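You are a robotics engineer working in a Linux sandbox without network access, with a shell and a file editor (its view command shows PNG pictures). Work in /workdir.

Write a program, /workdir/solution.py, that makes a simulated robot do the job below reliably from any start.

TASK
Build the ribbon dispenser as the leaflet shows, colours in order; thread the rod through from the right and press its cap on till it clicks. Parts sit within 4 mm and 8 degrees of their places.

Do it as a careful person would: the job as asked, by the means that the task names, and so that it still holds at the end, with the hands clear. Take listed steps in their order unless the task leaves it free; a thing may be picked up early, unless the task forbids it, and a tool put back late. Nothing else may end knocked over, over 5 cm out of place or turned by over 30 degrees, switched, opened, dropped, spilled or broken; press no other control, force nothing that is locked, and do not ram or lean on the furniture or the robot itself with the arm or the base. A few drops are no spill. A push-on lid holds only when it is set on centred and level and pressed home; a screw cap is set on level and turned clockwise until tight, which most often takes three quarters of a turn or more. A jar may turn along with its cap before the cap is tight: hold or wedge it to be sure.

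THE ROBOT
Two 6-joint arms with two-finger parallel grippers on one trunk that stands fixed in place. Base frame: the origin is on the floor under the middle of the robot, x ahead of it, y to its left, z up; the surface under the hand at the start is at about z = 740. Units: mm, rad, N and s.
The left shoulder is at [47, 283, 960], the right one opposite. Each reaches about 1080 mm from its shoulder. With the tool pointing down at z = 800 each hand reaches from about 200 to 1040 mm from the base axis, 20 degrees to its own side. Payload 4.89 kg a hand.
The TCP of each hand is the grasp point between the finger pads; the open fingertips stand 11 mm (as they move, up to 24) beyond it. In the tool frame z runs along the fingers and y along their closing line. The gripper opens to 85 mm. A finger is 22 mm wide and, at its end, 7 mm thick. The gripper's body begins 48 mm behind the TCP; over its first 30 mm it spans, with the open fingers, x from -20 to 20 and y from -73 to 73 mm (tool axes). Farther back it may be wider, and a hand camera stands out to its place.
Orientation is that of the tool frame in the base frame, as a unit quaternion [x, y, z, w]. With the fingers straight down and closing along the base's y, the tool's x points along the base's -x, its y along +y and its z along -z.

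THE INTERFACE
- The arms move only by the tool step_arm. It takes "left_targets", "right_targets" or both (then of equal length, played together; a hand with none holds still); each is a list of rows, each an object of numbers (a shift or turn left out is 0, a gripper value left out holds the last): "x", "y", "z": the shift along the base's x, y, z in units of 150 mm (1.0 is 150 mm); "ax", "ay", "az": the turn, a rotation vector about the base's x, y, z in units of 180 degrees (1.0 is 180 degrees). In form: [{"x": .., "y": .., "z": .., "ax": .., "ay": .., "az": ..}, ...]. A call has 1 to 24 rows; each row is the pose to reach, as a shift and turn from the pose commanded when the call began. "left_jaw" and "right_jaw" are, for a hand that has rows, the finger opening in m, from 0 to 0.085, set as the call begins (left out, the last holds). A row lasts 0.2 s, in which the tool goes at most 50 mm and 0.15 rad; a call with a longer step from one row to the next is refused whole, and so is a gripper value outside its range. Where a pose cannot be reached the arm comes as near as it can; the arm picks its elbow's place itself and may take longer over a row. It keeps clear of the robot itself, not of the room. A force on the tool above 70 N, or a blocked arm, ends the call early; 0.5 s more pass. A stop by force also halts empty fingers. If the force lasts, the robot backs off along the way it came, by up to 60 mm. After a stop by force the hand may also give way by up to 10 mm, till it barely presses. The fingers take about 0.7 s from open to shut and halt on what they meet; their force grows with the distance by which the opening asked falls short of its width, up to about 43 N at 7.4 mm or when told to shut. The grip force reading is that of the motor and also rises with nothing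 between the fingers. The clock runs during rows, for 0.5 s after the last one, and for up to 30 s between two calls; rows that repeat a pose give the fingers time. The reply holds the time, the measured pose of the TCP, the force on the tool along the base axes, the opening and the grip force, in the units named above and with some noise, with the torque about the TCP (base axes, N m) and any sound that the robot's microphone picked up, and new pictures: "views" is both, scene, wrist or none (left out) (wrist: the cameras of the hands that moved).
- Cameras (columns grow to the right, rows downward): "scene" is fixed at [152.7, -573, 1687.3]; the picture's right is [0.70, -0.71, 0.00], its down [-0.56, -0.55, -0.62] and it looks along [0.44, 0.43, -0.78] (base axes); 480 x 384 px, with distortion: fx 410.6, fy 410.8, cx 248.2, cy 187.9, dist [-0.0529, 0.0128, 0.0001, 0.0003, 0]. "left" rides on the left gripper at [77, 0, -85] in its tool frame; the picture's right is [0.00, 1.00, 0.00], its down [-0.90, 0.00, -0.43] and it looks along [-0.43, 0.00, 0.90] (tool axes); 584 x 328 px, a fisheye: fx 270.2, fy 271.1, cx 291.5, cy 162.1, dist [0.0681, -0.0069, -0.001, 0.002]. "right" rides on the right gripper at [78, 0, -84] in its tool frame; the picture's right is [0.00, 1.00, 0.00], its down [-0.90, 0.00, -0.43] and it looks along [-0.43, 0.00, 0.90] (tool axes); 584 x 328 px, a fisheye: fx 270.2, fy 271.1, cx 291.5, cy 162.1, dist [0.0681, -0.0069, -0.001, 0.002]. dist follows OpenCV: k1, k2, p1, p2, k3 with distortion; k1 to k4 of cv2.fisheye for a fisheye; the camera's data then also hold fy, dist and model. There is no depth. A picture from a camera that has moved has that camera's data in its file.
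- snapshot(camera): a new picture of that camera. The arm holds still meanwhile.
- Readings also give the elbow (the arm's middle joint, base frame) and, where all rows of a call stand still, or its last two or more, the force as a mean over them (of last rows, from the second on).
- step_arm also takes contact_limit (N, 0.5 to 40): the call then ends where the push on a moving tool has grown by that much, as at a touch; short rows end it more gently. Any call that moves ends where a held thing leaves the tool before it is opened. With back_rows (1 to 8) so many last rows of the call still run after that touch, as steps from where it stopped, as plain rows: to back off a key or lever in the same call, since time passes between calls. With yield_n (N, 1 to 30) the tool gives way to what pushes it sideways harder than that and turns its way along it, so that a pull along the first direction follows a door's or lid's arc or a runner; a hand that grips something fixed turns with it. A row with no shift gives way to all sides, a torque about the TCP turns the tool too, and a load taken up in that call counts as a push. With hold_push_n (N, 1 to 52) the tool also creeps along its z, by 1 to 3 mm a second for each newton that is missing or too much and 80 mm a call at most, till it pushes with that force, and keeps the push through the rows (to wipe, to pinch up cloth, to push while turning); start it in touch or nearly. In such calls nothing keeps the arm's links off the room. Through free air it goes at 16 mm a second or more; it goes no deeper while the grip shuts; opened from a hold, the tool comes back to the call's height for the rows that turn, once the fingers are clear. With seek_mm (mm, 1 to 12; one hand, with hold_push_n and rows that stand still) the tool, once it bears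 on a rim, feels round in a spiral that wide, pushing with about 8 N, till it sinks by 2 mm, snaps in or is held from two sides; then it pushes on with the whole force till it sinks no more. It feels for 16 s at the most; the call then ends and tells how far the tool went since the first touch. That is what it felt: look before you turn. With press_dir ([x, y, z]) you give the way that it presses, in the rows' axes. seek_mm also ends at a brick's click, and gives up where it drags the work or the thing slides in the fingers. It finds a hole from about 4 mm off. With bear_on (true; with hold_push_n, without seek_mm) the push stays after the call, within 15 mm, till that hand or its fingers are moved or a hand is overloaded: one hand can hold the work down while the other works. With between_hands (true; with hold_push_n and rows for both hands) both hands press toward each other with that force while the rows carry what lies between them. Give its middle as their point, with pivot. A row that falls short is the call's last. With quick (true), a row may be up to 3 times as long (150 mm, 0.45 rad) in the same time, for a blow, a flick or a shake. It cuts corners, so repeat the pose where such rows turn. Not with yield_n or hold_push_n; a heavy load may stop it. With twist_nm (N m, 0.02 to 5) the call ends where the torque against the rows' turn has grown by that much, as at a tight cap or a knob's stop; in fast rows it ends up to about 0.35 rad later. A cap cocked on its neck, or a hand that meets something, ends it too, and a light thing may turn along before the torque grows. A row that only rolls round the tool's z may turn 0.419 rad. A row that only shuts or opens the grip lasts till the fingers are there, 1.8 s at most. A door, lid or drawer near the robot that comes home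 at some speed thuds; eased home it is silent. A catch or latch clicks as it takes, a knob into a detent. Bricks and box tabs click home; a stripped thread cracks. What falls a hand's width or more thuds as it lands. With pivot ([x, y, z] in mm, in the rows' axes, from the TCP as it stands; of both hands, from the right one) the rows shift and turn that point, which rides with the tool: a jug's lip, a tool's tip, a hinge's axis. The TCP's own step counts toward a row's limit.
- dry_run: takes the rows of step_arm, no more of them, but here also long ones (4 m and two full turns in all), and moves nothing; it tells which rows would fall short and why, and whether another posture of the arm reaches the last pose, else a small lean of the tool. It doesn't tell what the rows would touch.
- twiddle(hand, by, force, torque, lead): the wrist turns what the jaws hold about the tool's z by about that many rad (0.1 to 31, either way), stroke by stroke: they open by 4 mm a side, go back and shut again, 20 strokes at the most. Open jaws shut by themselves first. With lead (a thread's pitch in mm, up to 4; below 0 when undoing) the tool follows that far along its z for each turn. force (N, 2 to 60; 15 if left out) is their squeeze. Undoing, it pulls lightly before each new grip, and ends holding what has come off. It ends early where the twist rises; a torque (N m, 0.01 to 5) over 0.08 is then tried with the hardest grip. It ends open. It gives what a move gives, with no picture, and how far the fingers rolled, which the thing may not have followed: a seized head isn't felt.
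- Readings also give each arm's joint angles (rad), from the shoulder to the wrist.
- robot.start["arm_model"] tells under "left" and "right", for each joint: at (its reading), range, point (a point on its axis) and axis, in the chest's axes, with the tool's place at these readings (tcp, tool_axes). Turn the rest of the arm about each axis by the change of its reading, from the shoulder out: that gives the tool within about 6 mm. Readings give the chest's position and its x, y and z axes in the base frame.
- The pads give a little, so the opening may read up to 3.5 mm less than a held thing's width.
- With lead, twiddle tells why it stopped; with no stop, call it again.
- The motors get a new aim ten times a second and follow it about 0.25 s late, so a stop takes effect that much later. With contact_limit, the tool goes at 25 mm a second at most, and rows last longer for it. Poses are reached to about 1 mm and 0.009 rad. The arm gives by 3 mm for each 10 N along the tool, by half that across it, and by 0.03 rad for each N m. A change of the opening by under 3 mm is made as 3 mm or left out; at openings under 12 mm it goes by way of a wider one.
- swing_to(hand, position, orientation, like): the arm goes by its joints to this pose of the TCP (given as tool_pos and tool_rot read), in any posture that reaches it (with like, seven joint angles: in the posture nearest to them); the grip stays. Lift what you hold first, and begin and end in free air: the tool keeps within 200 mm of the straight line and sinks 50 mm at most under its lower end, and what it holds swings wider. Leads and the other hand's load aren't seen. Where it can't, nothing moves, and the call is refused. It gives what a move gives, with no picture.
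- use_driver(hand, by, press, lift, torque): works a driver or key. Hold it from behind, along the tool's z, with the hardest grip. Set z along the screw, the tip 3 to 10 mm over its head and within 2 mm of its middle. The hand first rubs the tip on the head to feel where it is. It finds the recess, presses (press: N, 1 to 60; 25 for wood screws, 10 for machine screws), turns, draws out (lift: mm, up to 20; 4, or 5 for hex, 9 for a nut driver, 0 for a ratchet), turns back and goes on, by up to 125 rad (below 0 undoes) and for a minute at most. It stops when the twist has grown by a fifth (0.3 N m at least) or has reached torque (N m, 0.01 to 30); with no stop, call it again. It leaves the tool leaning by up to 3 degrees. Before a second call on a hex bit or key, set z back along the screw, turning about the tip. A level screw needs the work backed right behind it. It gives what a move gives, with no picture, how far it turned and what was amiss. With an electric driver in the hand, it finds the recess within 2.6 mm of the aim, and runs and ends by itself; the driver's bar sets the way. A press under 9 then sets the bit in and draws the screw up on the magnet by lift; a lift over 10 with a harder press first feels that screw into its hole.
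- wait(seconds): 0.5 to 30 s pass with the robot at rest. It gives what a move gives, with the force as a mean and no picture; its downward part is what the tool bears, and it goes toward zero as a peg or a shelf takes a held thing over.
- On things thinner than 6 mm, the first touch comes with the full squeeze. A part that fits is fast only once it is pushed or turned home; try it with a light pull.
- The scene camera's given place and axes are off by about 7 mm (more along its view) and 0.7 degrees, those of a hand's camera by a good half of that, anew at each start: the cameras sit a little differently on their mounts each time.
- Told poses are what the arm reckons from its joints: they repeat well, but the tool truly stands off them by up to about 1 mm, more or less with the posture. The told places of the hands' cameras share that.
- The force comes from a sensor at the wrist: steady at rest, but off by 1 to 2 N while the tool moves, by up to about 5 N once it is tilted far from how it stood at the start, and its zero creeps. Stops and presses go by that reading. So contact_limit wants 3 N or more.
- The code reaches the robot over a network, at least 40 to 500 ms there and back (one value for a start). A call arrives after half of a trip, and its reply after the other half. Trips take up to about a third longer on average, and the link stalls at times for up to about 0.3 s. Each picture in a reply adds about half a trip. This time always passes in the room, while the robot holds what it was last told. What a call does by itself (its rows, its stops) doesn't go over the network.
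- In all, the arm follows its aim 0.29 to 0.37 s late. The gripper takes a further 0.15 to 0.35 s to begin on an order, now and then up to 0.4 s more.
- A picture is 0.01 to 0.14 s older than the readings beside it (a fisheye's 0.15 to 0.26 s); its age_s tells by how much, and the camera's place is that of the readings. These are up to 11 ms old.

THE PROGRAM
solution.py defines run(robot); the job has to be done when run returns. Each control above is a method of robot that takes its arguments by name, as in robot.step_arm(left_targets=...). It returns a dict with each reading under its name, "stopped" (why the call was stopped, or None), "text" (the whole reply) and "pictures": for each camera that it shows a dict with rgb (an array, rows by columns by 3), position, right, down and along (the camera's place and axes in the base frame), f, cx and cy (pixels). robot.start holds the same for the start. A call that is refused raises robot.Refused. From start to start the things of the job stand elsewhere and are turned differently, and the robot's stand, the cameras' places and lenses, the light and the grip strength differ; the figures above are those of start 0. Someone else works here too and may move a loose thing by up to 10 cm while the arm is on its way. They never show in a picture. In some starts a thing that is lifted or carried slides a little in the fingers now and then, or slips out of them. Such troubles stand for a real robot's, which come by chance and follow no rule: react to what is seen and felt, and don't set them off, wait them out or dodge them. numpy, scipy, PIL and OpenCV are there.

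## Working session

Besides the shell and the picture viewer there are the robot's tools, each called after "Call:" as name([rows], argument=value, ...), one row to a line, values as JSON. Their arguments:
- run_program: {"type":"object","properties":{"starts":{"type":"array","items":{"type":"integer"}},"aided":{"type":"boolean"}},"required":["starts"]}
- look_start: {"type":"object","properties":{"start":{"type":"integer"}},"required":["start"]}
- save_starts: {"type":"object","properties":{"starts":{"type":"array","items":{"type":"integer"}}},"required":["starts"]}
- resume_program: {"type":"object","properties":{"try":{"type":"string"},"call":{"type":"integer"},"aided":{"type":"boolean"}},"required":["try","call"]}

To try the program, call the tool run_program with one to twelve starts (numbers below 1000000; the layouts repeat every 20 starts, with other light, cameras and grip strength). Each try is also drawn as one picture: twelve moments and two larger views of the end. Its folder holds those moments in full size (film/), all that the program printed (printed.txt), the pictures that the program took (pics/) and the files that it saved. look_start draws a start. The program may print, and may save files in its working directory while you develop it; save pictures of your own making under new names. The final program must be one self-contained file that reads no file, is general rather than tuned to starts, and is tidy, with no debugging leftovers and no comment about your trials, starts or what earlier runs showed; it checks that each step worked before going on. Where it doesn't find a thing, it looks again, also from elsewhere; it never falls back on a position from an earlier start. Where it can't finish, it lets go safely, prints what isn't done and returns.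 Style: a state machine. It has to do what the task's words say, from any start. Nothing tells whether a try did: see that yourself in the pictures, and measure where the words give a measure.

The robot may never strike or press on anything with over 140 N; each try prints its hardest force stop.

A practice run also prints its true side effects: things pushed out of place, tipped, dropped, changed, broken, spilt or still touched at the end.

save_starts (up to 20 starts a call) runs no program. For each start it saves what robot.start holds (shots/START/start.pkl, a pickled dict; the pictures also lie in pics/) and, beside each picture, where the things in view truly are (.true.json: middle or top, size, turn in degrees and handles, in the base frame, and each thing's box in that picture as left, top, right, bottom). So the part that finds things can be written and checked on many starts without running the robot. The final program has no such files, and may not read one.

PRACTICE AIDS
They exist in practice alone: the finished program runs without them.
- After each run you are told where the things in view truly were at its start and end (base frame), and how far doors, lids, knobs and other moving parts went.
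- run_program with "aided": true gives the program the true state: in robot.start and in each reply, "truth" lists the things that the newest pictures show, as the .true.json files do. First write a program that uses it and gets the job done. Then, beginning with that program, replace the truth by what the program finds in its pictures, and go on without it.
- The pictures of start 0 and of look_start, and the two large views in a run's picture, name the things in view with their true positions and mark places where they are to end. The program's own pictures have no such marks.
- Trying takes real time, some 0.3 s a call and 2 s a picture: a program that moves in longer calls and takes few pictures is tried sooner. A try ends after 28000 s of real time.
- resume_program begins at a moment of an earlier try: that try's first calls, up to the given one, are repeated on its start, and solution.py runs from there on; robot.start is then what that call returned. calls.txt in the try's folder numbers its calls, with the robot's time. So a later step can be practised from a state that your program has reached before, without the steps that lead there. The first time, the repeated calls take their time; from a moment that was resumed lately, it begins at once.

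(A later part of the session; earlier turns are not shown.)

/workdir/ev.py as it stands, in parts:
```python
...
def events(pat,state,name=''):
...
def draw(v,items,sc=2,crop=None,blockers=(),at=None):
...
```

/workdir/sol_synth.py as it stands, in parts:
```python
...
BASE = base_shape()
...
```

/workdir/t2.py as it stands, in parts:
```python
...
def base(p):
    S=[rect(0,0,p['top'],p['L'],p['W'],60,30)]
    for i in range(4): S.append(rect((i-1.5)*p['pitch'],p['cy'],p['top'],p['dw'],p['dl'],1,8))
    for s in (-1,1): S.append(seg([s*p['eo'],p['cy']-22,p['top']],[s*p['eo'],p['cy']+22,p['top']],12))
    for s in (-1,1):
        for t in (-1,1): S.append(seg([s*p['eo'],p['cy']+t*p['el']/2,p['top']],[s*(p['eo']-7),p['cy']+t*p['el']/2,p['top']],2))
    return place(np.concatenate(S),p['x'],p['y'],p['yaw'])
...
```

```bash
cd /workdir; cat ev.py; cat brief.py; ls runs | tail -30
```

```text
"""events(pattern, STATE) -> (run, call, job, views, truths) from checkpoints, with the current solution.py's code."""
import pickle,glob,io,zlib,re,numpy as np,cv2
from tools import sheet
ns={'__name__':'sol'}; exec(compile(open('/workdir/solution.py').read(),'solution.py','exec'),ns)
ns['Fit'].solve=ns['_solve']
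globals().update({k:v for k,v in ns.items() if not k.startswith('__')}); __all__=None; del __all__
np.set_printoptions(precision=2,suppress=True,linewidth=200)
class _R:
    Refused=Exception; start={}
def runs(pat): return sorted(glob.glob(f'/workdir/runs/{pat}*'),key=lambda d:(d.split('_')[0],int(re.findall(r'\d+',d)[-1])))
def openrun(d):
    log=pickle.load(open(d+'/log.pkl','rb')); ck=pickle.load(open(d+'/ckpt.pkl','rb'))
    files={c:sorted(glob.glob(d+f'/pics/*_{c}.png'),key=lambda f:int(f.split('/')[-1].split('_')[0])) for c in ('left','right','scene')}
    for _,_,e in log:
        for c,p in e.get('pictures',{}).items(): p['file']=files[c].pop(0) if files[c] else None
    return log,ck
def getjob(ck,call):
    _REC[0]=_Rec(_R()); s,j=_U(io.BytesIO(zlib.decompress(ck[call]))).load(); j.left.partner,j.right.partner=j.right,j.left; return s,j
def getview(job,e):
    (side,p),=e['pictures'].items(); h=getattr(job,side); o='left' if side=='right' else 'right'
    v=View(dict(p,rgb=cv2.imread(p['file'])[...,::-1]),h.camera,e[side+'_finger_gap']); v.side=side; v.truth=e.get('truth')
    v.blockers=[(gripper_shape(round(e[o+'_finger_gap'])),pose(e[o+'_tool_pos'],Rotation.from_quat(e[o+'_tool_rot']).as_matrix()))]
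    for hh in (job.left,job.right): hh.read(e)
    return v
def events(pat,state,name=''):
    for d in runs(pat):
        try: log,ck=openrun(d)
        except FileNotFoundError: continue
        marks=[(int(m[1]),m[2],m[3]) for m in re.finditer(r'^#(\d+) (\w+) (.*)$',open(d+'/printed.txt').read(),re.M)]
        for (c,st,nm),(c2,_,_) in zip(marks,marks[1:]+[(len(log)-1,0,0)]):
            if st==state and re.search(name,nm):
                _,job=getjob(ck,c)
                if job.part is None or job.part.name!=nm: job.part=next(p for p in job.parts if not p.done)
                yield d.split('/')[-1],c,job,[getview(job,log[i][2]) for i in range(c+1,c2+1) if log[i][2].get('pictures')]
def draw(v,items,sc=2,crop=None,blockers=(),at=None):
    im=cv2.resize(v.rgb.clip(0,255).astype(np.uint8),None,fx=sc,fy=sc,interpolation=cv2.INTER_CUBIC); U=[]
    for k,(sh,T) in enumerate(items):
        e=Edges(v,sh,T,list(blockers)+[it for j,it in enumerate(items) if j!=k],2)
        if not e.count: continue
        o,r=e.nearest(2)
        for u,oo,rr in zip(e.pixels,o,r):
            c=tuple(int(a) for a in np.round((u+.5)*sc-.5)); col=(0,255,255) if rr>.4 and abs(oo)<.8 else (255,0,255)
            cv2.rectangle(im,c,(c[0]+(sc>2),c[1]+(sc>2)),col,-1)
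        if k==0: U=e.pixels
    if at is not None: U=v.project(np.array([at]))
    if crop is not None:
        m=((U.min(0)+U.max(0))/2*sc).astype(int) if len(U) else np.array(im.shape[1::-1])//2; w,h=crop
        x0=int(np.clip(m[0]-w//2,0,im.shape[1]-w)); y0=int(np.clip(m[1]-h//2,0,im.shape[0]-h)); im=im[y0:y0+h,x0:x0+w]
    return np.ascontiguousarray(im)
def label(im,s): cv2.putText(im,s,(3,14),0,.5,(0,0,255),1); return im
import sys,glob,re
for d in sorted(glob.glob(f'runs/{sys.argv[1]}*'),key=lambda d:(d.split('_')[0],int(re.findall(r'\d+',d)[-1]))):
    L=[l for l in open(d+'/printed.txt').read().split('\n') if l.strip(' .=')]; out=[]; n=0; seen={}
    for l in L:
        m=re.match(r'#(\d+) (\w+)',l)
        if m: n=m[1]
        if re.match(r'[A-Z_]+: |Not |Traceback|\w*Error|     plan',l) and 'injected' not in l or 'left the tool' in l or m and m[2]=='PUSH':
            l=re.sub(r' +',' ',l.strip()).replace('the ','').replace('is not where it was','lost').replace('dropped ','')[:125]; k=re.sub(r'[-\d. ]+','',l)
            seen[k]=seen.get(k,0)+1
            if seen[k]<4 or 'FAULT' in l: out.append(f'{n} {l}')
    print('==',d[5:],L[-1][4:]); print('\n'.join('  '+o for o in out))
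025_start56
025_start57
025_start58
025_start59
025_start60
026_start55
027_start61
027_start62
027_start63
027_start64
027_start65
027_start66
027_start67
027_start68
027_start69
027_start70
027_start72
027_start75
028_start71
028_start73
028_start74
028_start76
028_start77
028_start78
028_start79
028_start80
028_start82
028_start84
028_start88
028_start90
```

```bash
cd /workdir; cat src/b_*.py src/f_*.py; python brief.py 028_start71; python brief.py 028_start79
```

```text
# ====================================================================== the things of the job

TABLE_Z = 740.0
BOARD_TOP, BOARD_HALF = 14.0, (115.0, 130.0)
BASE_TOP = 22.0
SLOT_DEPTH = 10.0
SLOT_Y = 8.0
HOLE_HEIGHT = 38.5
AXIS_HEIGHT = BASE_TOP - SLOT_DEPTH + HOLE_HEIGHT
END_X = 82.0
DIVIDER_XS = (-48.0, -16.0, 16.0, 48.0)
ROLL_XS = {"white": -64.0, "green": -32.0, "red": 0.0, "yellow": 32.0, "purple": 64.0}
PEG_X, PEG_Y = 88.0, -42.0
ROD_SHAFT, ROD_HEAD = 186.0, 16.0
ALONG_X = pose(rotation=np.array([Y, Z, X]).T)

# Where the parts wait, in the frames of their boards.
END_PLATE_STANDS = ((-19.5, 5.0), (-80.5, 5.0))
DIVIDER_STANDS = ((80.7, 85.0), (26.9, 85.0), (-26.9, 85.0), (-80.7, 85.0))
ROD_STAND = (87.0, -102.0, 28.0)


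def plate_shape(thickness, width, height, bore):
    """Origin in the middle of the foot, x across the faces, z up."""
    outline = np.r_[[[width / 2, 0]], arc(width / 2, 0, 180, (0, height - width / 2)), [[-width / 2, 0]]]
    hole = arc(bore / 2, centre=(0, HOLE_HEIGHT))
    holes = [edge for side in (-1, 1) for edge in marking(hole, side * thickness / 2, ALONG_X, side)]
    return Shape([Solid(outline, -thickness / 2, thickness / 2, ALONG_X)], holes, 2.5)


def base_shape():
    """Origin under the middle, x toward the rod's head, the pegs at -y."""
    mouths = [(x, 2.6, 20.8) for x in DIVIDER_XS] + [(x, 4.6, 25.8) for x in (-END_X, END_X)]
    lines = [edge for x, half_x, half_y in mouths
             for edge in marking(rectangle(x - half_x, x + half_x, SLOT_Y - half_y, SLOT_Y + half_y), BASE_TOP)]
    pegs = [Solid(arc(2.5, centre=(x, PEG_Y))[::2], BASE_TOP, BASE_TOP + 14) for x in (-PEG_X, PEG_X)]
    wedges = [Solid(np.array([[11, 0], [23.5, 0], [23.5, 7]]) * [side, 1] + [SLOT_Y, BASE_TOP], x - 12, x + 12, ALONG_X)
              for x in ROLL_XS.values() for side in (-1, 1)]
    return Shape([box(-105, 105, -55, 55, 0, BASE_TOP)] + pegs, lines, unseen=wedges)


def roll_shape():
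    """Origin in the middle, z along the bore."""
    rings = [edge for side in (-1, 1) for radius in (21.0, 5.5)
             for edge in marking(arc(radius), side * 12.5, facing=side)]
    return Shape([Solid(arc(28.0), -12.5, 12.5)], rings, 2.5)


def rod_shape():
    """Origin where the shaft leaves the head, x toward the head."""
    taper = Solid(arc(1.2), -ROD_SHAFT, 4 - ROD_SHAFT, ALONG_X, top=arc(3.3))
    shaft = Solid(arc(3.3), 4 - ROD_SHAFT, 0, ALONG_X)
    chamfer = Solid(arc(11.0), ROD_HEAD - 2, ROD_HEAD, ALONG_X, top=arc(9.0))
    return Shape([taper, shaft, Solid(arc(11.0), 0, ROD_HEAD - 2, ALONG_X), chamfer], step=6.0)


def cap_shape():
    """Origin in the middle, open toward -z."""
    hole = marking(arc(5.5), -10, facing=-1)
    return Shape([Solid(arc(10.6), -10, 8), Solid(arc(10.6), 8, 10, top=arc(8.6))], hole, 2.0)


def guide_shape():
    """Origin under the middle, x along the bar, z along the teeth."""
    teeth = [box(x - 1.6, x + 1.6, -4, 4, 12, 26) for x in (-80, -48, -16, 16, 48, 80)]
    holes = [edge for x in (-PEG_X, PEG_X) for edge in marking(arc(3.0, centre=(x, 0))[::2], 12)]
    return Shape([box(-98, 98, -8, 8, 0, 12)] + teeth, holes, 2.5)


BOARD = Shape([Solid(rectangle(-1, 1, -1, 1) * BOARD_HALF, 0, BOARD_TOP)], step=4.0)
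CRADLES = Shape([box(x - 5, x + 5, -113, -91, BOARD_TOP, 30) for x in (-56, 56)])
LEAFLET = Shape([Solid(np.array([[0, 0], [195, 0], [135, 268]]), -212, 212, ALONG_X)], step=12.0)
BASE = base_shape()
END_PLATE = plate_shape(8.0, 50.0, 63.5, 9.5)
DIVIDER = plate_shape(4.0, 40.0, 58.5, 12.0)
ROLL = roll_shape()
ROD = rod_shape()
CAP = cap_shape()
GUIDE = guide_shape()


class Thing:
    """A thing of the job: its shape, and its pose on the table or in the tool frame of the hand that holds it."""

    def __init__(self, name, shape, place):
        self.name, self.shape, self.place = name, shape, place
        self.parent = None  # the hand that holds it, or the thing that it rides on

    @property
    def pose(self):
        return self.place if self.parent is None else self.parent.pose @ self.place

    @property
    def middle(self):
        return carry(self.pose, self.shape.middle)

    def put(self, where, parent=None):
        self.parent = parent
        self.place = where if parent is None else inverse(parent.pose) @ where

    def attach(self, parent):
        self.put(self.pose, parent)
        return self


# ====================================================================== the gripper

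DOWN = turn(Y, 180)
CAMERA_IN_TOOL = pose((76.7, 0, -84.1), np.array([[0, 1, 0], [-0.903, 0, -0.43], [-0.43, 0, 0.903]]).T)


def finger_reach(gap):
    """How far the fingertips stand beyond the tool point at an opening."""
    return np.sqrt(57.5 ** 2 - (gap / 2 - 5.5) ** 2) - 33.7


def fingertip_shape(tip=9.5, inner=42.4, outer=50.3):
    """The contour that the open fingers' ends show to their own camera."""
    lines = []
    for side in (-1, 1):
        path = np.array([[9, outer, tip - 6], [9, outer, tip - 1], [9, outer - 1, tip], [9, inner + 1, tip],
                         [7, inner, tip], [-7, inner, tip]]) * [1, side, 1]
        lines += [(a, b, -Z, -Z) for a, b in zip(path[::2], path[1::2])]
    return Shape([], lines, 1.0)


FINGERTIPS = fingertip_shape()


@lru_cache(maxsize=None)
def gripper_shape(gap, with_camera=True):
    tip, half = finger_reach(gap), gap / 2
    solids = [box(-20, 20, -42, 42, -100, -48), Solid(arc(38.0)[::2], -200, -97), box(-56, -37, -22, 22, -122, -79)]
    for side in (-1, 1):
        finger = np.array([[half, tip], [half + 7, tip], [half + 14, tip - 38], [half, tip - 38]])
        links = np.array([[half + 3, tip - 36], [half + 24, tip - 36], [half + 36, tip - 50], [40, -85], [6, -60]])
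        links = cv2.convexHull(links.astype(np.float32))[:, 0]
        solids += [Solid(finger * [side, 1], -11, 11, ALONG_X), Solid(links * [side, 1], -19, 19, ALONG_X)]
    if with_camera:
        solids.append(Solid(rectangle(-15, 15, -16, 16), -28, 0, CAMERA_IN_TOOL))
    return Shape(solids, step=5.0)


# ====================================================================== what is where, and how to get there

class Bench:
    """Both hands and all known things, with collision checks and ways between poses."""

    def __init__(self, robot):
        self.left, self.right = Hand(robot, "left"), Hand(robot, "right")
        self.left.partner, self.right.partner = self.right, self.left
        self.things, self.boards, self.lost = [], [], []
        self.front = None  # the table's near edge

    def shapes(self, without=()):
        return [(thing.shape, thing.pose) for thing in self.things if thing not in without and thing not in self.lost]

    def riders(self, carrier):
        return [thing for thing in self.things if carrier is not None and thing.parent is carrier]

    def off_boards(self, points):
        """How far points lie outside the boards' outlines; negative over a board."""
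        local = np.array([carry(inverse(board.pose), points)[..., :2] for board in self.boards])
        return (abs(local) - BOARD_HALF).max(-1).min(0)

    def inland(self, points):
        """How far points lie behind the table's near edge."""
        return points[..., 0] - np.polyval(self.front, points[..., 1])

    def ground(self, point):
        """The point of the table or of a board under a point."""
        return np.r_[point[:2], TABLE_Z + BOARD_TOP * (self.off_boards(point) < 0)]

    def room(self, hand, tool, gap=None, without=(), limit=30.0):
        """The least clearance of an arm, its gripper and its load at a pose, up to a limit."""
        gripper = gripper_shape(round(hand.gap if gap is None else gap))
        movers = [(gripper, tool)]
        if hand.load and hand.load not in without:
            movers.append((hand.load.shape, tool @ hand.load.place))
        other, girth, obstacles = hand.partner, Hand.GIRTH, self.shapes([hand.load, *self.riders(hand.load), *without])
        balls = hand.posture(tool)[1]
        limit = min(limit, balls[:, 2].min() - girth - TABLE_Z)
        if other not in without:
            other_balls = other.posture(other.pose)[1]
            limit = min(limit, np.linalg.norm(balls[:, None] - other_balls, axis=2).min() - 2 * girth - 15)
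            limit = gripper.distance(carry(inverse(tool), other_balls), limit + girth) - girth
            obstacles.append(other.gripper)
        for shape, where in movers:
            limit = min(limit, carry(where, shape.skin)[:, 2].min() - TABLE_Z)
        for shape, where in obstacles:
            limit = shape.distance(carry(inverse(where), balls), limit + girth) - girth
            for mover, mover_pose in movers:
                limit = room_between(mover, mover_pose, shape, where, limit)
        return limit

    def route(self, hand, goal, gap, margin, brink=120.0):
        """The lowest way to a pose that keeps a margin, except near ends that are themselves tighter."""
        ends = [(end[:3, 3], self.room(hand, end, gap, limit=margin)) for end in (hand.aim, goal)]
        if ends[1][1] < 2:
            return None

        def clear(tool):
            wanted = min(room + 0.2 * np.linalg.norm(tool[:3, 3] - end) for end, room in ends)
            return self.room(hand, tool, gap, limit=margin) >= min(margin, wanted) - 1

        for stops in self.detours(hand, goal, brink):
            poses = [way for a, b in zip([hand.aim] + stops, stops) for way in hand.way(a, b)]
            if all(hand.posture(way)[0] > -5 for way in poses) \
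                    and all(clear(way) for a, b in zip([hand.aim] + poses, poses) for way in straight(a, b, 22)):
                return poses
        return None

    def make_way(self, hand, poses, gap=None, margin=15):
        """Parks the other hand if it is free and too near to any of these poses."""
        other = hand.partner
        if other.idle and any(self.room(hand, tool, gap, self.things) < margin for tool in poses):
            self.park(other)

    def travel(self, hand, goal, jaw=None):
        """Takes a hand to a pose. The other hand makes way if it has to and can."""
        gap, other = max(hand.gap, jaw or 0), hand.partner
        if goal is not hand.home:
            self.make_way(hand, [goal], gap, 20)
        poses = self.route(hand, goal, gap, 14)
        if poses is None and other.idle and goal is not hand.home:
            self.park(other)
            poses = self.route(hand, goal, gap, 14)
        poses = poses or self.route(hand, goal, gap, 7) or self.route(hand, goal, gap, 7, -np.inf)
        if poses is None:
            raise NoWay(f"no clear way for the {hand.side} hand")
        hand.go(poses, jaw)

    def detours(self, hand, goal, brink):
        """Lists of stops, from low to high. None draws a load nearer to the table's edge than the brink."""
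        yield [goal]
        start = hand.aim
        for height in TABLE_Z + np.array([100, 130, 170, 220, 290, 370]):
            up, over = (shift(z=max(0, height - end[2, 3])) @ end for end in (start, goal))
            yield [up, over, goal]
            sweep = hand.sweep(up, over)
            via = sweep[len(sweep) // 2]
            most = max(0, self.inland(via[:3, 3]) - brink) if hand.load else np.inf
            for back in sorted({min(60, most), min(via[0, 3] - 560, most)} - {0}, key=abs):
                yield [up, shift(x=-back) @ via, over, goal]
        if goal is hand.home:  # it may have to be drawn out from under the other arm first
            for length, way, aside in product((70, 140), (-start[:3, 2], -X, X), (0, 200)):
                out = shift(*(length * way)) @ start
                yield [out, shift(y=hand.sign * aside) @ out, goal]

    def park(self, hand):
        if not hand.parked:
            self.travel(hand, hand.home)

    # ---- looking

    def look(self, hand):
        view = hand.look()
        view.blockers = [hand.partner.gripper]
        return view

    def viewpoint(self, point, yaw, tilt, distance):
        """The tool pose from which a point appears in the part of the picture that the fingers leave free."""
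        rotation = turn(Z, yaw) @ lean(tilt)
        camera = rotation @ CAMERA_IN_TOOL
        return shift(*(point - carry(camera @ turn(X, 13), distance * Z))) @ rotation

    def look_at(self, hand, point, yaw=0.0, tilt=0.0, distance=220.0):
        """A picture of a point, from the feasible pose that is nearest to the wanted one."""
        changes = product((0, -20, 20, -45, 45, -80, 80), (0, -15, 15, -30), (0, 50, 110, 200))
        choices = [(abs(dyaw) + 1.5 * abs(dtilt) + 0.6 * more, yaw + dyaw, tilt + dtilt, distance + more)
                   for dyaw, dtilt, more in changes]
        jaw, movable = None if hand.load else 85, [hand.partner] * hand.partner.idle
        for _, *choice in sorted(choices):
            tool = self.viewpoint(point, *choice)
            if hand.posture(tool)[0] > 10 and self.room(hand, tool, jaw, movable) >= 20:
                with suppress(NoWay):
                    self.travel(hand, tool, jaw)
                    return self.look(hand)
        raise NoWay(f"no place for the {hand.side} camera")

    def look_round(self, hand, point, angles, distance):
        """Pictures of a point from those of some yaws and tilts that can be reached; two at the least."""
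        views = []
        for yaw, tilt in angles:
            with suppress(NoWay):
                views.append(self.look_at(hand, point, yaw, tilt, distance))
        if len(views) < 2:
            raise NoWay(f"too few places for the {hand.side} camera")
        return views


== 028_start71 calls 433 real 3793 cpu 1512 clock 2070.6
  31 TAKE: base lost
  93 FAULT: end plate carry row 2 of 6 at [684. 268. 831.] base [-243. -3. 91.] up [-0. -0. 1.]
  110 plan: hold 84 left merit -21 up [ 1. -0. 0.] spot None
  154 #156 stopped in row 7 (left hand): held thing left tool; commanded pose is now measured one ['heard: thud']
  154 CARRY: divider slipped out of fingers
  170 LOCATE: divider lost
  188 LOCATE: divider lost
  206 LOCATE: divider lost
  432 Not done: divider, divider, divider, white roll, green roll, red roll, yellow roll, purple roll, rod, cap, guide
== 028_start79 calls 314 real 2104 cpu 446 clock 915.1
  31 plan: hold 1 left merit 27 up [0. 0. 1.] spot None
  112 #114 stopped in row 11 (left hand): held thing left tool; commanded pose is now measured one []
  112 CARRY: divider slipped out of fingers
  128 LOCATE: divider lost
  160 plan: hold 6 left merit 6 up [0. 1. 0.01] spot None
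  175 LOWER: divider does not go in
  186 LOWER: divider does not go in
  197 LOWER: divider does not go in
  307 #310 stopped in row 2 (left hand): held thing left tool; commanded pose is now measured one []
  307 LOWER: divider slipped out of fingers
  312 Not done: divider, divider, divider, white roll, green roll, red roll, yellow roll, purple roll, rod, cap, guide
```

```bash
cd /workdir; grep -n -A40 '^#15[0-9]' runs/028_start71/printed.txt | cut -c1-200 | head -120; ls runs/028_start71
```

```text
140:#152 LIFT divider
141:#154 CARRY divider
142-   #156 stopped in row 7 (left hand): the held thing left the tool; the commanded pose is now the measured one ['heard: thud']
143-CARRY: the divider slipped out of the fingers
144:#156 RECOVER divider
145:#158 SEARCH divider
146-     f89 #164 divider v3 sc 0.38 n213 d[4.1, 0.0, -0.0] r[0.0, 0.0, 0.0] err [0.2, -36.7, 0.3] tilt 0 dyaw -0.1
147-     f90 #164 divider v3 sc 0.20 n279 d[1.4, 0.9, 4.5] r[-5.2, -6.8, -1.0] err [6.7, -20.1, 105.3] tilt 0 dyaw -0.9
148-     f91 #164 divider v3 sc 0.48 n177 d[0.2, -8.3, -17.4] r[-9.8, -0.4, -0.1] err [0.0, -32.5, -14.9] tilt 0 dyaw -0.3
149-     f92 #164 divider v3 sc 0.44 n191 d[-1.1, -4.7, -19.9] r[6.2, 0.3, 0.0] err [3.5, -31.7, -15.0] tilt 0 dyaw 0.1
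150-     f93 #164 divider v3 sc 0.38 n190 d[0.4, -8.8, -20.5] r[8.9, -0.1, -0.2] err [7.6, -32.9, -18.5] tilt 0 dyaw -0.3
151-     f94 #164 divider v3 sc 0.37 n219 d[-0.2, -6.7, -10.6] r[3.8, -0.6, -0.3] err [7.3, -32.1, -12.0] tilt 0 dyaw -0.8
152-     f95 #164 divider v3 sc 0.50 n135 d[-0.7, -15.2, -7.7] r[-0.3, 0.0, 0.2] err [7.9, -31.9, -24.1] tilt 0 dyaw -0.0
153-     f96 #164 divider v3 sc 0.50 n128 d[-0.7, -24.6, -0.4] r[-11.7, 0.2, 0.3] err [7.5, -32.0, -23.1] tilt 0 dyaw 0.1
154-     f97 #164 divider v3 sc 0.49 n167 d[-1.1, -22.9, 2.6] r[-14.7, 0.2, 0.1] err [8.9, -31.6, -16.0] tilt 0 dyaw 0.0
155-     f98 #164 divider v3 sc 0.34 n217 d[-1.3, -30.8, 3.4] r[-16.1, 0.6, 0.1] err [18.8, -31.7, -14.3] tilt 0 dyaw 0.3
156-     f99 #164 divider v3 sc 0.34 n227 d[0.1, 0.2, 4.7] r[3.0, 0.2, -0.0] err [0.7, -32.8, -4.7] tilt 0 dyaw -0.0
157-     f100 #164 divider v3 sc 0.42 n221 d[0.7, 6.4, 3.4] r[3.6, -0.6, -0.2] err [-3.8, -33.0, -4.0] tilt 0 dyaw 0.2
158-     f101 #164 divider v3 sc 0.45 n195 d[-0.3, -2.4, 7.6] r[-16.9, -0.1, 0.1] err [-1.9, -32.3, -9.6] tilt 0 dyaw -0.2
159-     f102 #164 divider v3 sc 0.50 n141 d[-0.8, 23.3, 15.8] r[11.7, 1.0, -0.1] err [0.7, -32.3, -26.2] tilt 0 dyaw -0.9
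160-     f103 #164 divider v3 sc 0.52 n153 d[-0.9, 24.5, 11.1] r[18.3, 0.1, -0.1] err [4.0, -31.8, -23.5] tilt 0 dyaw -0.2
161-     f104 #164 divider v3 sc 0.53 n151 d[-0.8, 14.3, 4.0] r[-1.1, 0.2, -0.3] err [4.2, -32.0, -23.9] tilt 0 dyaw -0.3
162-     f105 #164 divider v3 sc 0.42 n183 d[-0.7, 18.7, 4.6] r[-1.7, -0.4, -0.3] err [11.2, -31.8, -17.0] tilt 0 dyaw 0.2
163-     f106 #164 divider v3 sc 0.38 n196 d[-0.5, 22.3, -1.3] r[-6.5, -0.5, -0.1] err [15.6, -31.9, -15.4] tilt 0 dyaw 0.3
164-     f107 #164 divider v3 sc 0.33 n233 d[0.5, 10.4, -2.7] r[-6.4, -0.9, 0.1] err [10.6, -32.7, -3.0] tilt 0 dyaw 0.4
165-     f108 #164 divider v3 sc 0.52 n143 d[0.0, -0.3, -25.4] r[-2.4, -0.0, 0.4] err [-3.2, -32.6, -21.9] tilt 0 dyaw 0.3
166-     f109 #164 divider v3 sc 0.66 n78 d[2.9, 1.1, -1.2] r[-0.8, -8.3, 1.5] err [6.6, -16.0, -20.3] tilt 0 dyaw 79.7
167-     f110 #164 divider v3 sc 0.00 n0 d[-6.3, 1.5, 1.0] r[4.9, 1.8, 4.0] err [-5.4, -15.4, -24.3] tilt 0 dyaw -29.4
168-     f111 #164 divider v3 sc 0.61 n164 d[5.5, -0.1, -1.7] r[-1.5, -10.8, -16.5] err [-3.5, -62.5, -18.9] tilt 0 dyaw 59.5
169-     f112 #164 divider v3 sc 0.50 n325 d[0.8, -1.2, -2.7] r[0.1, -6.9, -3.7] err [-4.6, -52.7, 5.9] tilt 0 dyaw 12.6
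170-     f113 #164 divider v3 sc 0.38 n168 d[2.0, -4.2, 0.1] r[-4.5, -0.9, 1.9] err [61.1, 33.6, 4.3] tilt 37 dyaw 87.0
171-     f114 #164 divider v3 sc 0.31 n161 d[-2.6, -3.0, 0.3] r[1.4, -0.5, 0.6] err [-56.2, 0.3, -3.7] tilt 37 dyaw -0.5
172-     f115 #164 divider v3 sc 0.46 n258 d[1.9, -4.8, -1.8] r[-8.3, -4.3, 5.2] err [-0.8, -4.4, 18.2] tilt 37 dyaw -2.3
173-     f116 #164 divider v3 sc 0.44 n156 d[4.1, 12.8, -2.1] r[11.5, -2.1, -1.5] err [65.4, 56.5, 0.1] tilt 37 dyaw 87.0
174-     f117 #164 divider v3 sc 0.54 n98 d[4.5, -4.7, 1.5] r[-11.6, -13.4, -2.2] err [41.3, 36.1, -15.1] tilt 37 dyaw -79.2
175-     f118 #164 divider v3 sc 0.41 n180 d[1.2, -9.9, 0.1] r[-13.7, 0.3, 1.6] err [66.7, 43.0, -3.6] tilt 37 dyaw 87.0
176-     f119 #164 divider v3 sc 0.38 n222 d[1.7, -6.0, -2.7] r[-9.2, -1.1, -14.6] err [4.4, -98.9, 5.2] tilt 0 dyaw -10.8
177-     f120 #164 divider v3 sc 0.42 n238 d[-4.2, 1.2, -2.8] r[0.3, 16.1, -7.6] err [28.7, 8.3, 17.2] tilt 37 dyaw -3.3
178-     f121 #164 divider v3 sc 0.44 n349 d[-1.9, 2.0, -1.1] r[1.3, 3.3, 5.0] err [-5.8, -50.2, 11.2] tilt 0 dyaw 9.8
179-     f122 #164 divider v3 sc 0.31 n232 d[4.3, -7.6, -2.4] r[-15.5, -3.5, -8.9] err [1.3, -85.1, 9.2] tilt 0 dyaw -12.2
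180-     f123 #164 divider v3 sc 0.50 n317 d[-10.4, 1.4, 1.5] r[3.5, 19.5, 3.4] err [-4.5, -52.8, 5.3] tilt 0 dyaw 13.0
181-     f124 #164 divider v3 sc 0.50 n320 d[-5.1, -6.5, 0.7] r[-11.5, 10.5, 12.2] err [-4.5, -52.8, 5.3] tilt 0 dyaw 12.1
182-     f125 #164 divider v3 sc 0.50 n320 d[4.9, -7.3, 1.1] r[-15.2, -9.0, 9.9] err [-4.6, -52.8, 5.5] tilt 0 dyaw 13.1
183-     f126 #164 divider v3 sc 0.48 n316 d[6.0, -5.4, 1.6] r[-9.4, -15.3, -8.6] err [-4.3, -54.0, 5.7] tilt 0 dyaw 6.0
184-     f127 #164 divider v3 sc 0.49 n333 d[6.9, 3.9, 1.8] r[10.0, -11.3, -11.8] err [-4.8, -52.4, 7.1] tilt 0 dyaw 14.2
185-     f128 #164 divider v3 sc 0.47 n319 d[-3.5, 5.4, 1.3] r[11.3, 8.9, -4.1] err [-4.7, -52.5, 6.9] tilt 0 dyaw 18.4
calls.txt
ckpt.pkl
film
film.png
log.pkl
pics
printed.txt
solution.py
```

```bash
cd /workdir; cat > t61.py <<'E'
import sys
from ev import *
pat,state,call=sys.argv[1],sys.argv[2],int(sys.argv[3])
for run,c,job,views in events(pat,state):
    if c!=call: continue
    part=job.part
    print(run,c,part.name,part.middle,len(views))
    for t in views[0].truth or []:
        if 'divider' in str(t.get('name')) or 'base' in str(t.get('name')): print(t)
    ims=[]
    at=np.array(eval(sys.argv[4])) if len(sys.argv)>4 else part.middle
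    for v in views[:6]:
        ims.append(draw(v,[(part.shape,part.pose)][:int(len(sys.argv)<=5)] or [(BASE,job.base.pose)],4,(520,420),at=at))
    while len(ims)%3: ims.append(ims[0]*0)
    cv2.imwrite('v/a.png',np.vstack([np.hstack(ims[i:i+3]) for i in range(0,len(ims),3)])[...,::-1])
    break
E
grep '^#1[5-9]' runs/028_start71/printed.txt; python t61.py 028_start71 LOCATE 170 '[723,131,765]' x
```

```text
#152 LIFT divider
#154 CARRY divider
#156 RECOVER divider
#158 SEARCH divider
#170 LOCATE divider
#174 RECOVER divider
#176 SEARCH divider
#188 LOCATE divider
#192 RECOVER divider
#194 SEARCH divider
028_start71 170 divider [955.61 165.6  821.63] 2
{'name': 'dispenser base', 'centre': [686.0, 25.0, 758.0], 'size': [210.0, 110.0, 36.0], 'yaw': -90.0, 'tilt': 0, 'foot_top_z': [740.0, 776.0]}
{'name': 'plywood divider', 'centre': [757.0, 345.0, 773.0], 'size': [4.0, 40.0, 58.0], 'yaw': -93.0, 'tilt': 0, 'foot_top_z': [744.0, 802.0]}
{'name': 'plywood divider', 'centre': [754.0, 291.0, 773.0], 'size': [4.0, 40.0, 58.0], 'yaw': -93.0, 'tilt': 0, 'foot_top_z': [744.0, 802.0]}
{'name': 'plywood divider', 'centre': [723.0, 131.0, 765.0], 'size': [4.0, 40.0, 58.0], 'yaw': -90.0, 'tilt': 37, 'foot_top_z': [740.0, 789.0]}
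{'name': 'plywood divider', 'centre': [694.0, 73.0, 781.0], 'size': [4.0, 40.0, 58.0], 'yaw': -90.0, 'tilt': 0, 'foot_top_z': [752.0, 810.0]}
```

```bash
cd /workdir; python t61.py 028_start71 SEARCH 158 '[723,131,765]' x; cp v/a.png v/b.png; python t61.py 028_start71 SEARCH 176 '[723,131,765]' x | head -1; grep -n -E '^#(15|17|18|19|2[0-9])' runs/028_start71/printed.txt | head -40
```

```text
028_start71 158 divider [697.09  50.91 882.16] 6
{'name': 'dispenser base', 'centre': [686.0, 25.0, 758.0], 'size': [210.0, 110.0, 36.0], 'yaw': -90.0, 'tilt': 0, 'foot_top_z': [740.0, 776.0]}
{'name': 'plywood divider', 'centre': [757.0, 345.0, 773.0], 'size': [4.0, 40.0, 58.0], 'yaw': -93.0, 'tilt': 0, 'foot_top_z': [744.0, 802.0]}
{'name': 'plywood divider', 'centre': [754.0, 291.0, 773.0], 'size': [4.0, 40.0, 58.0], 'yaw': -93.0, 'tilt': 0, 'foot_top_z': [744.0, 802.0]}
{'name': 'plywood divider', 'centre': [723.0, 131.0, 765.0], 'size': [4.0, 40.0, 58.0], 'yaw': -90.0, 'tilt': 37, 'foot_top_z': [740.0, 789.0]}
{'name': 'plywood divider', 'centre': [694.0, 73.0, 781.0], 'size': [4.0, 40.0, 58.0], 'yaw': -90.0, 'tilt': 0, 'foot_top_z': [752.0, 810.0]}
{'name': 'divider board', 'centre': [668.0, 269.0, 747.0], 'size': [230.0, 260.0, 14.0], 'yaw': -93.0, 'tilt': 0, 'foot_top_z': [740.0, 754.0]}
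028_start71 176 divider [955.61 165.6  821.63] 6
2:#25 LOCATE base
140:#152 LIFT divider
141:#154 CARRY divider
144:#156 RECOVER divider
145:#158 SEARCH divider
324:#170 LOCATE divider
367:#174 RECOVER divider
368:#176 SEARCH divider
508:#188 LOCATE divider
551:#192 RECOVER divider
552:#194 SEARCH divider
692:#206 LOCATE divider
735:#210 RECOVER divider
736:#212 SEARCH divider
876:#224 LOCATE divider
919:#228 RECOVER divider
920:#230 SEARCH divider
1060:#242 LOCATE divider
1103:#246 RECOVER divider
1104:#248 SEARCH divider
1244:#260 LOCATE divider
1287:#264 RECOVER divider
1288:#266 SEARCH divider
1428:#278 LOCATE divider
1471:#282 RECOVER divider
1472:#284 SEARCH divider
1612:#296 LOCATE divider
```

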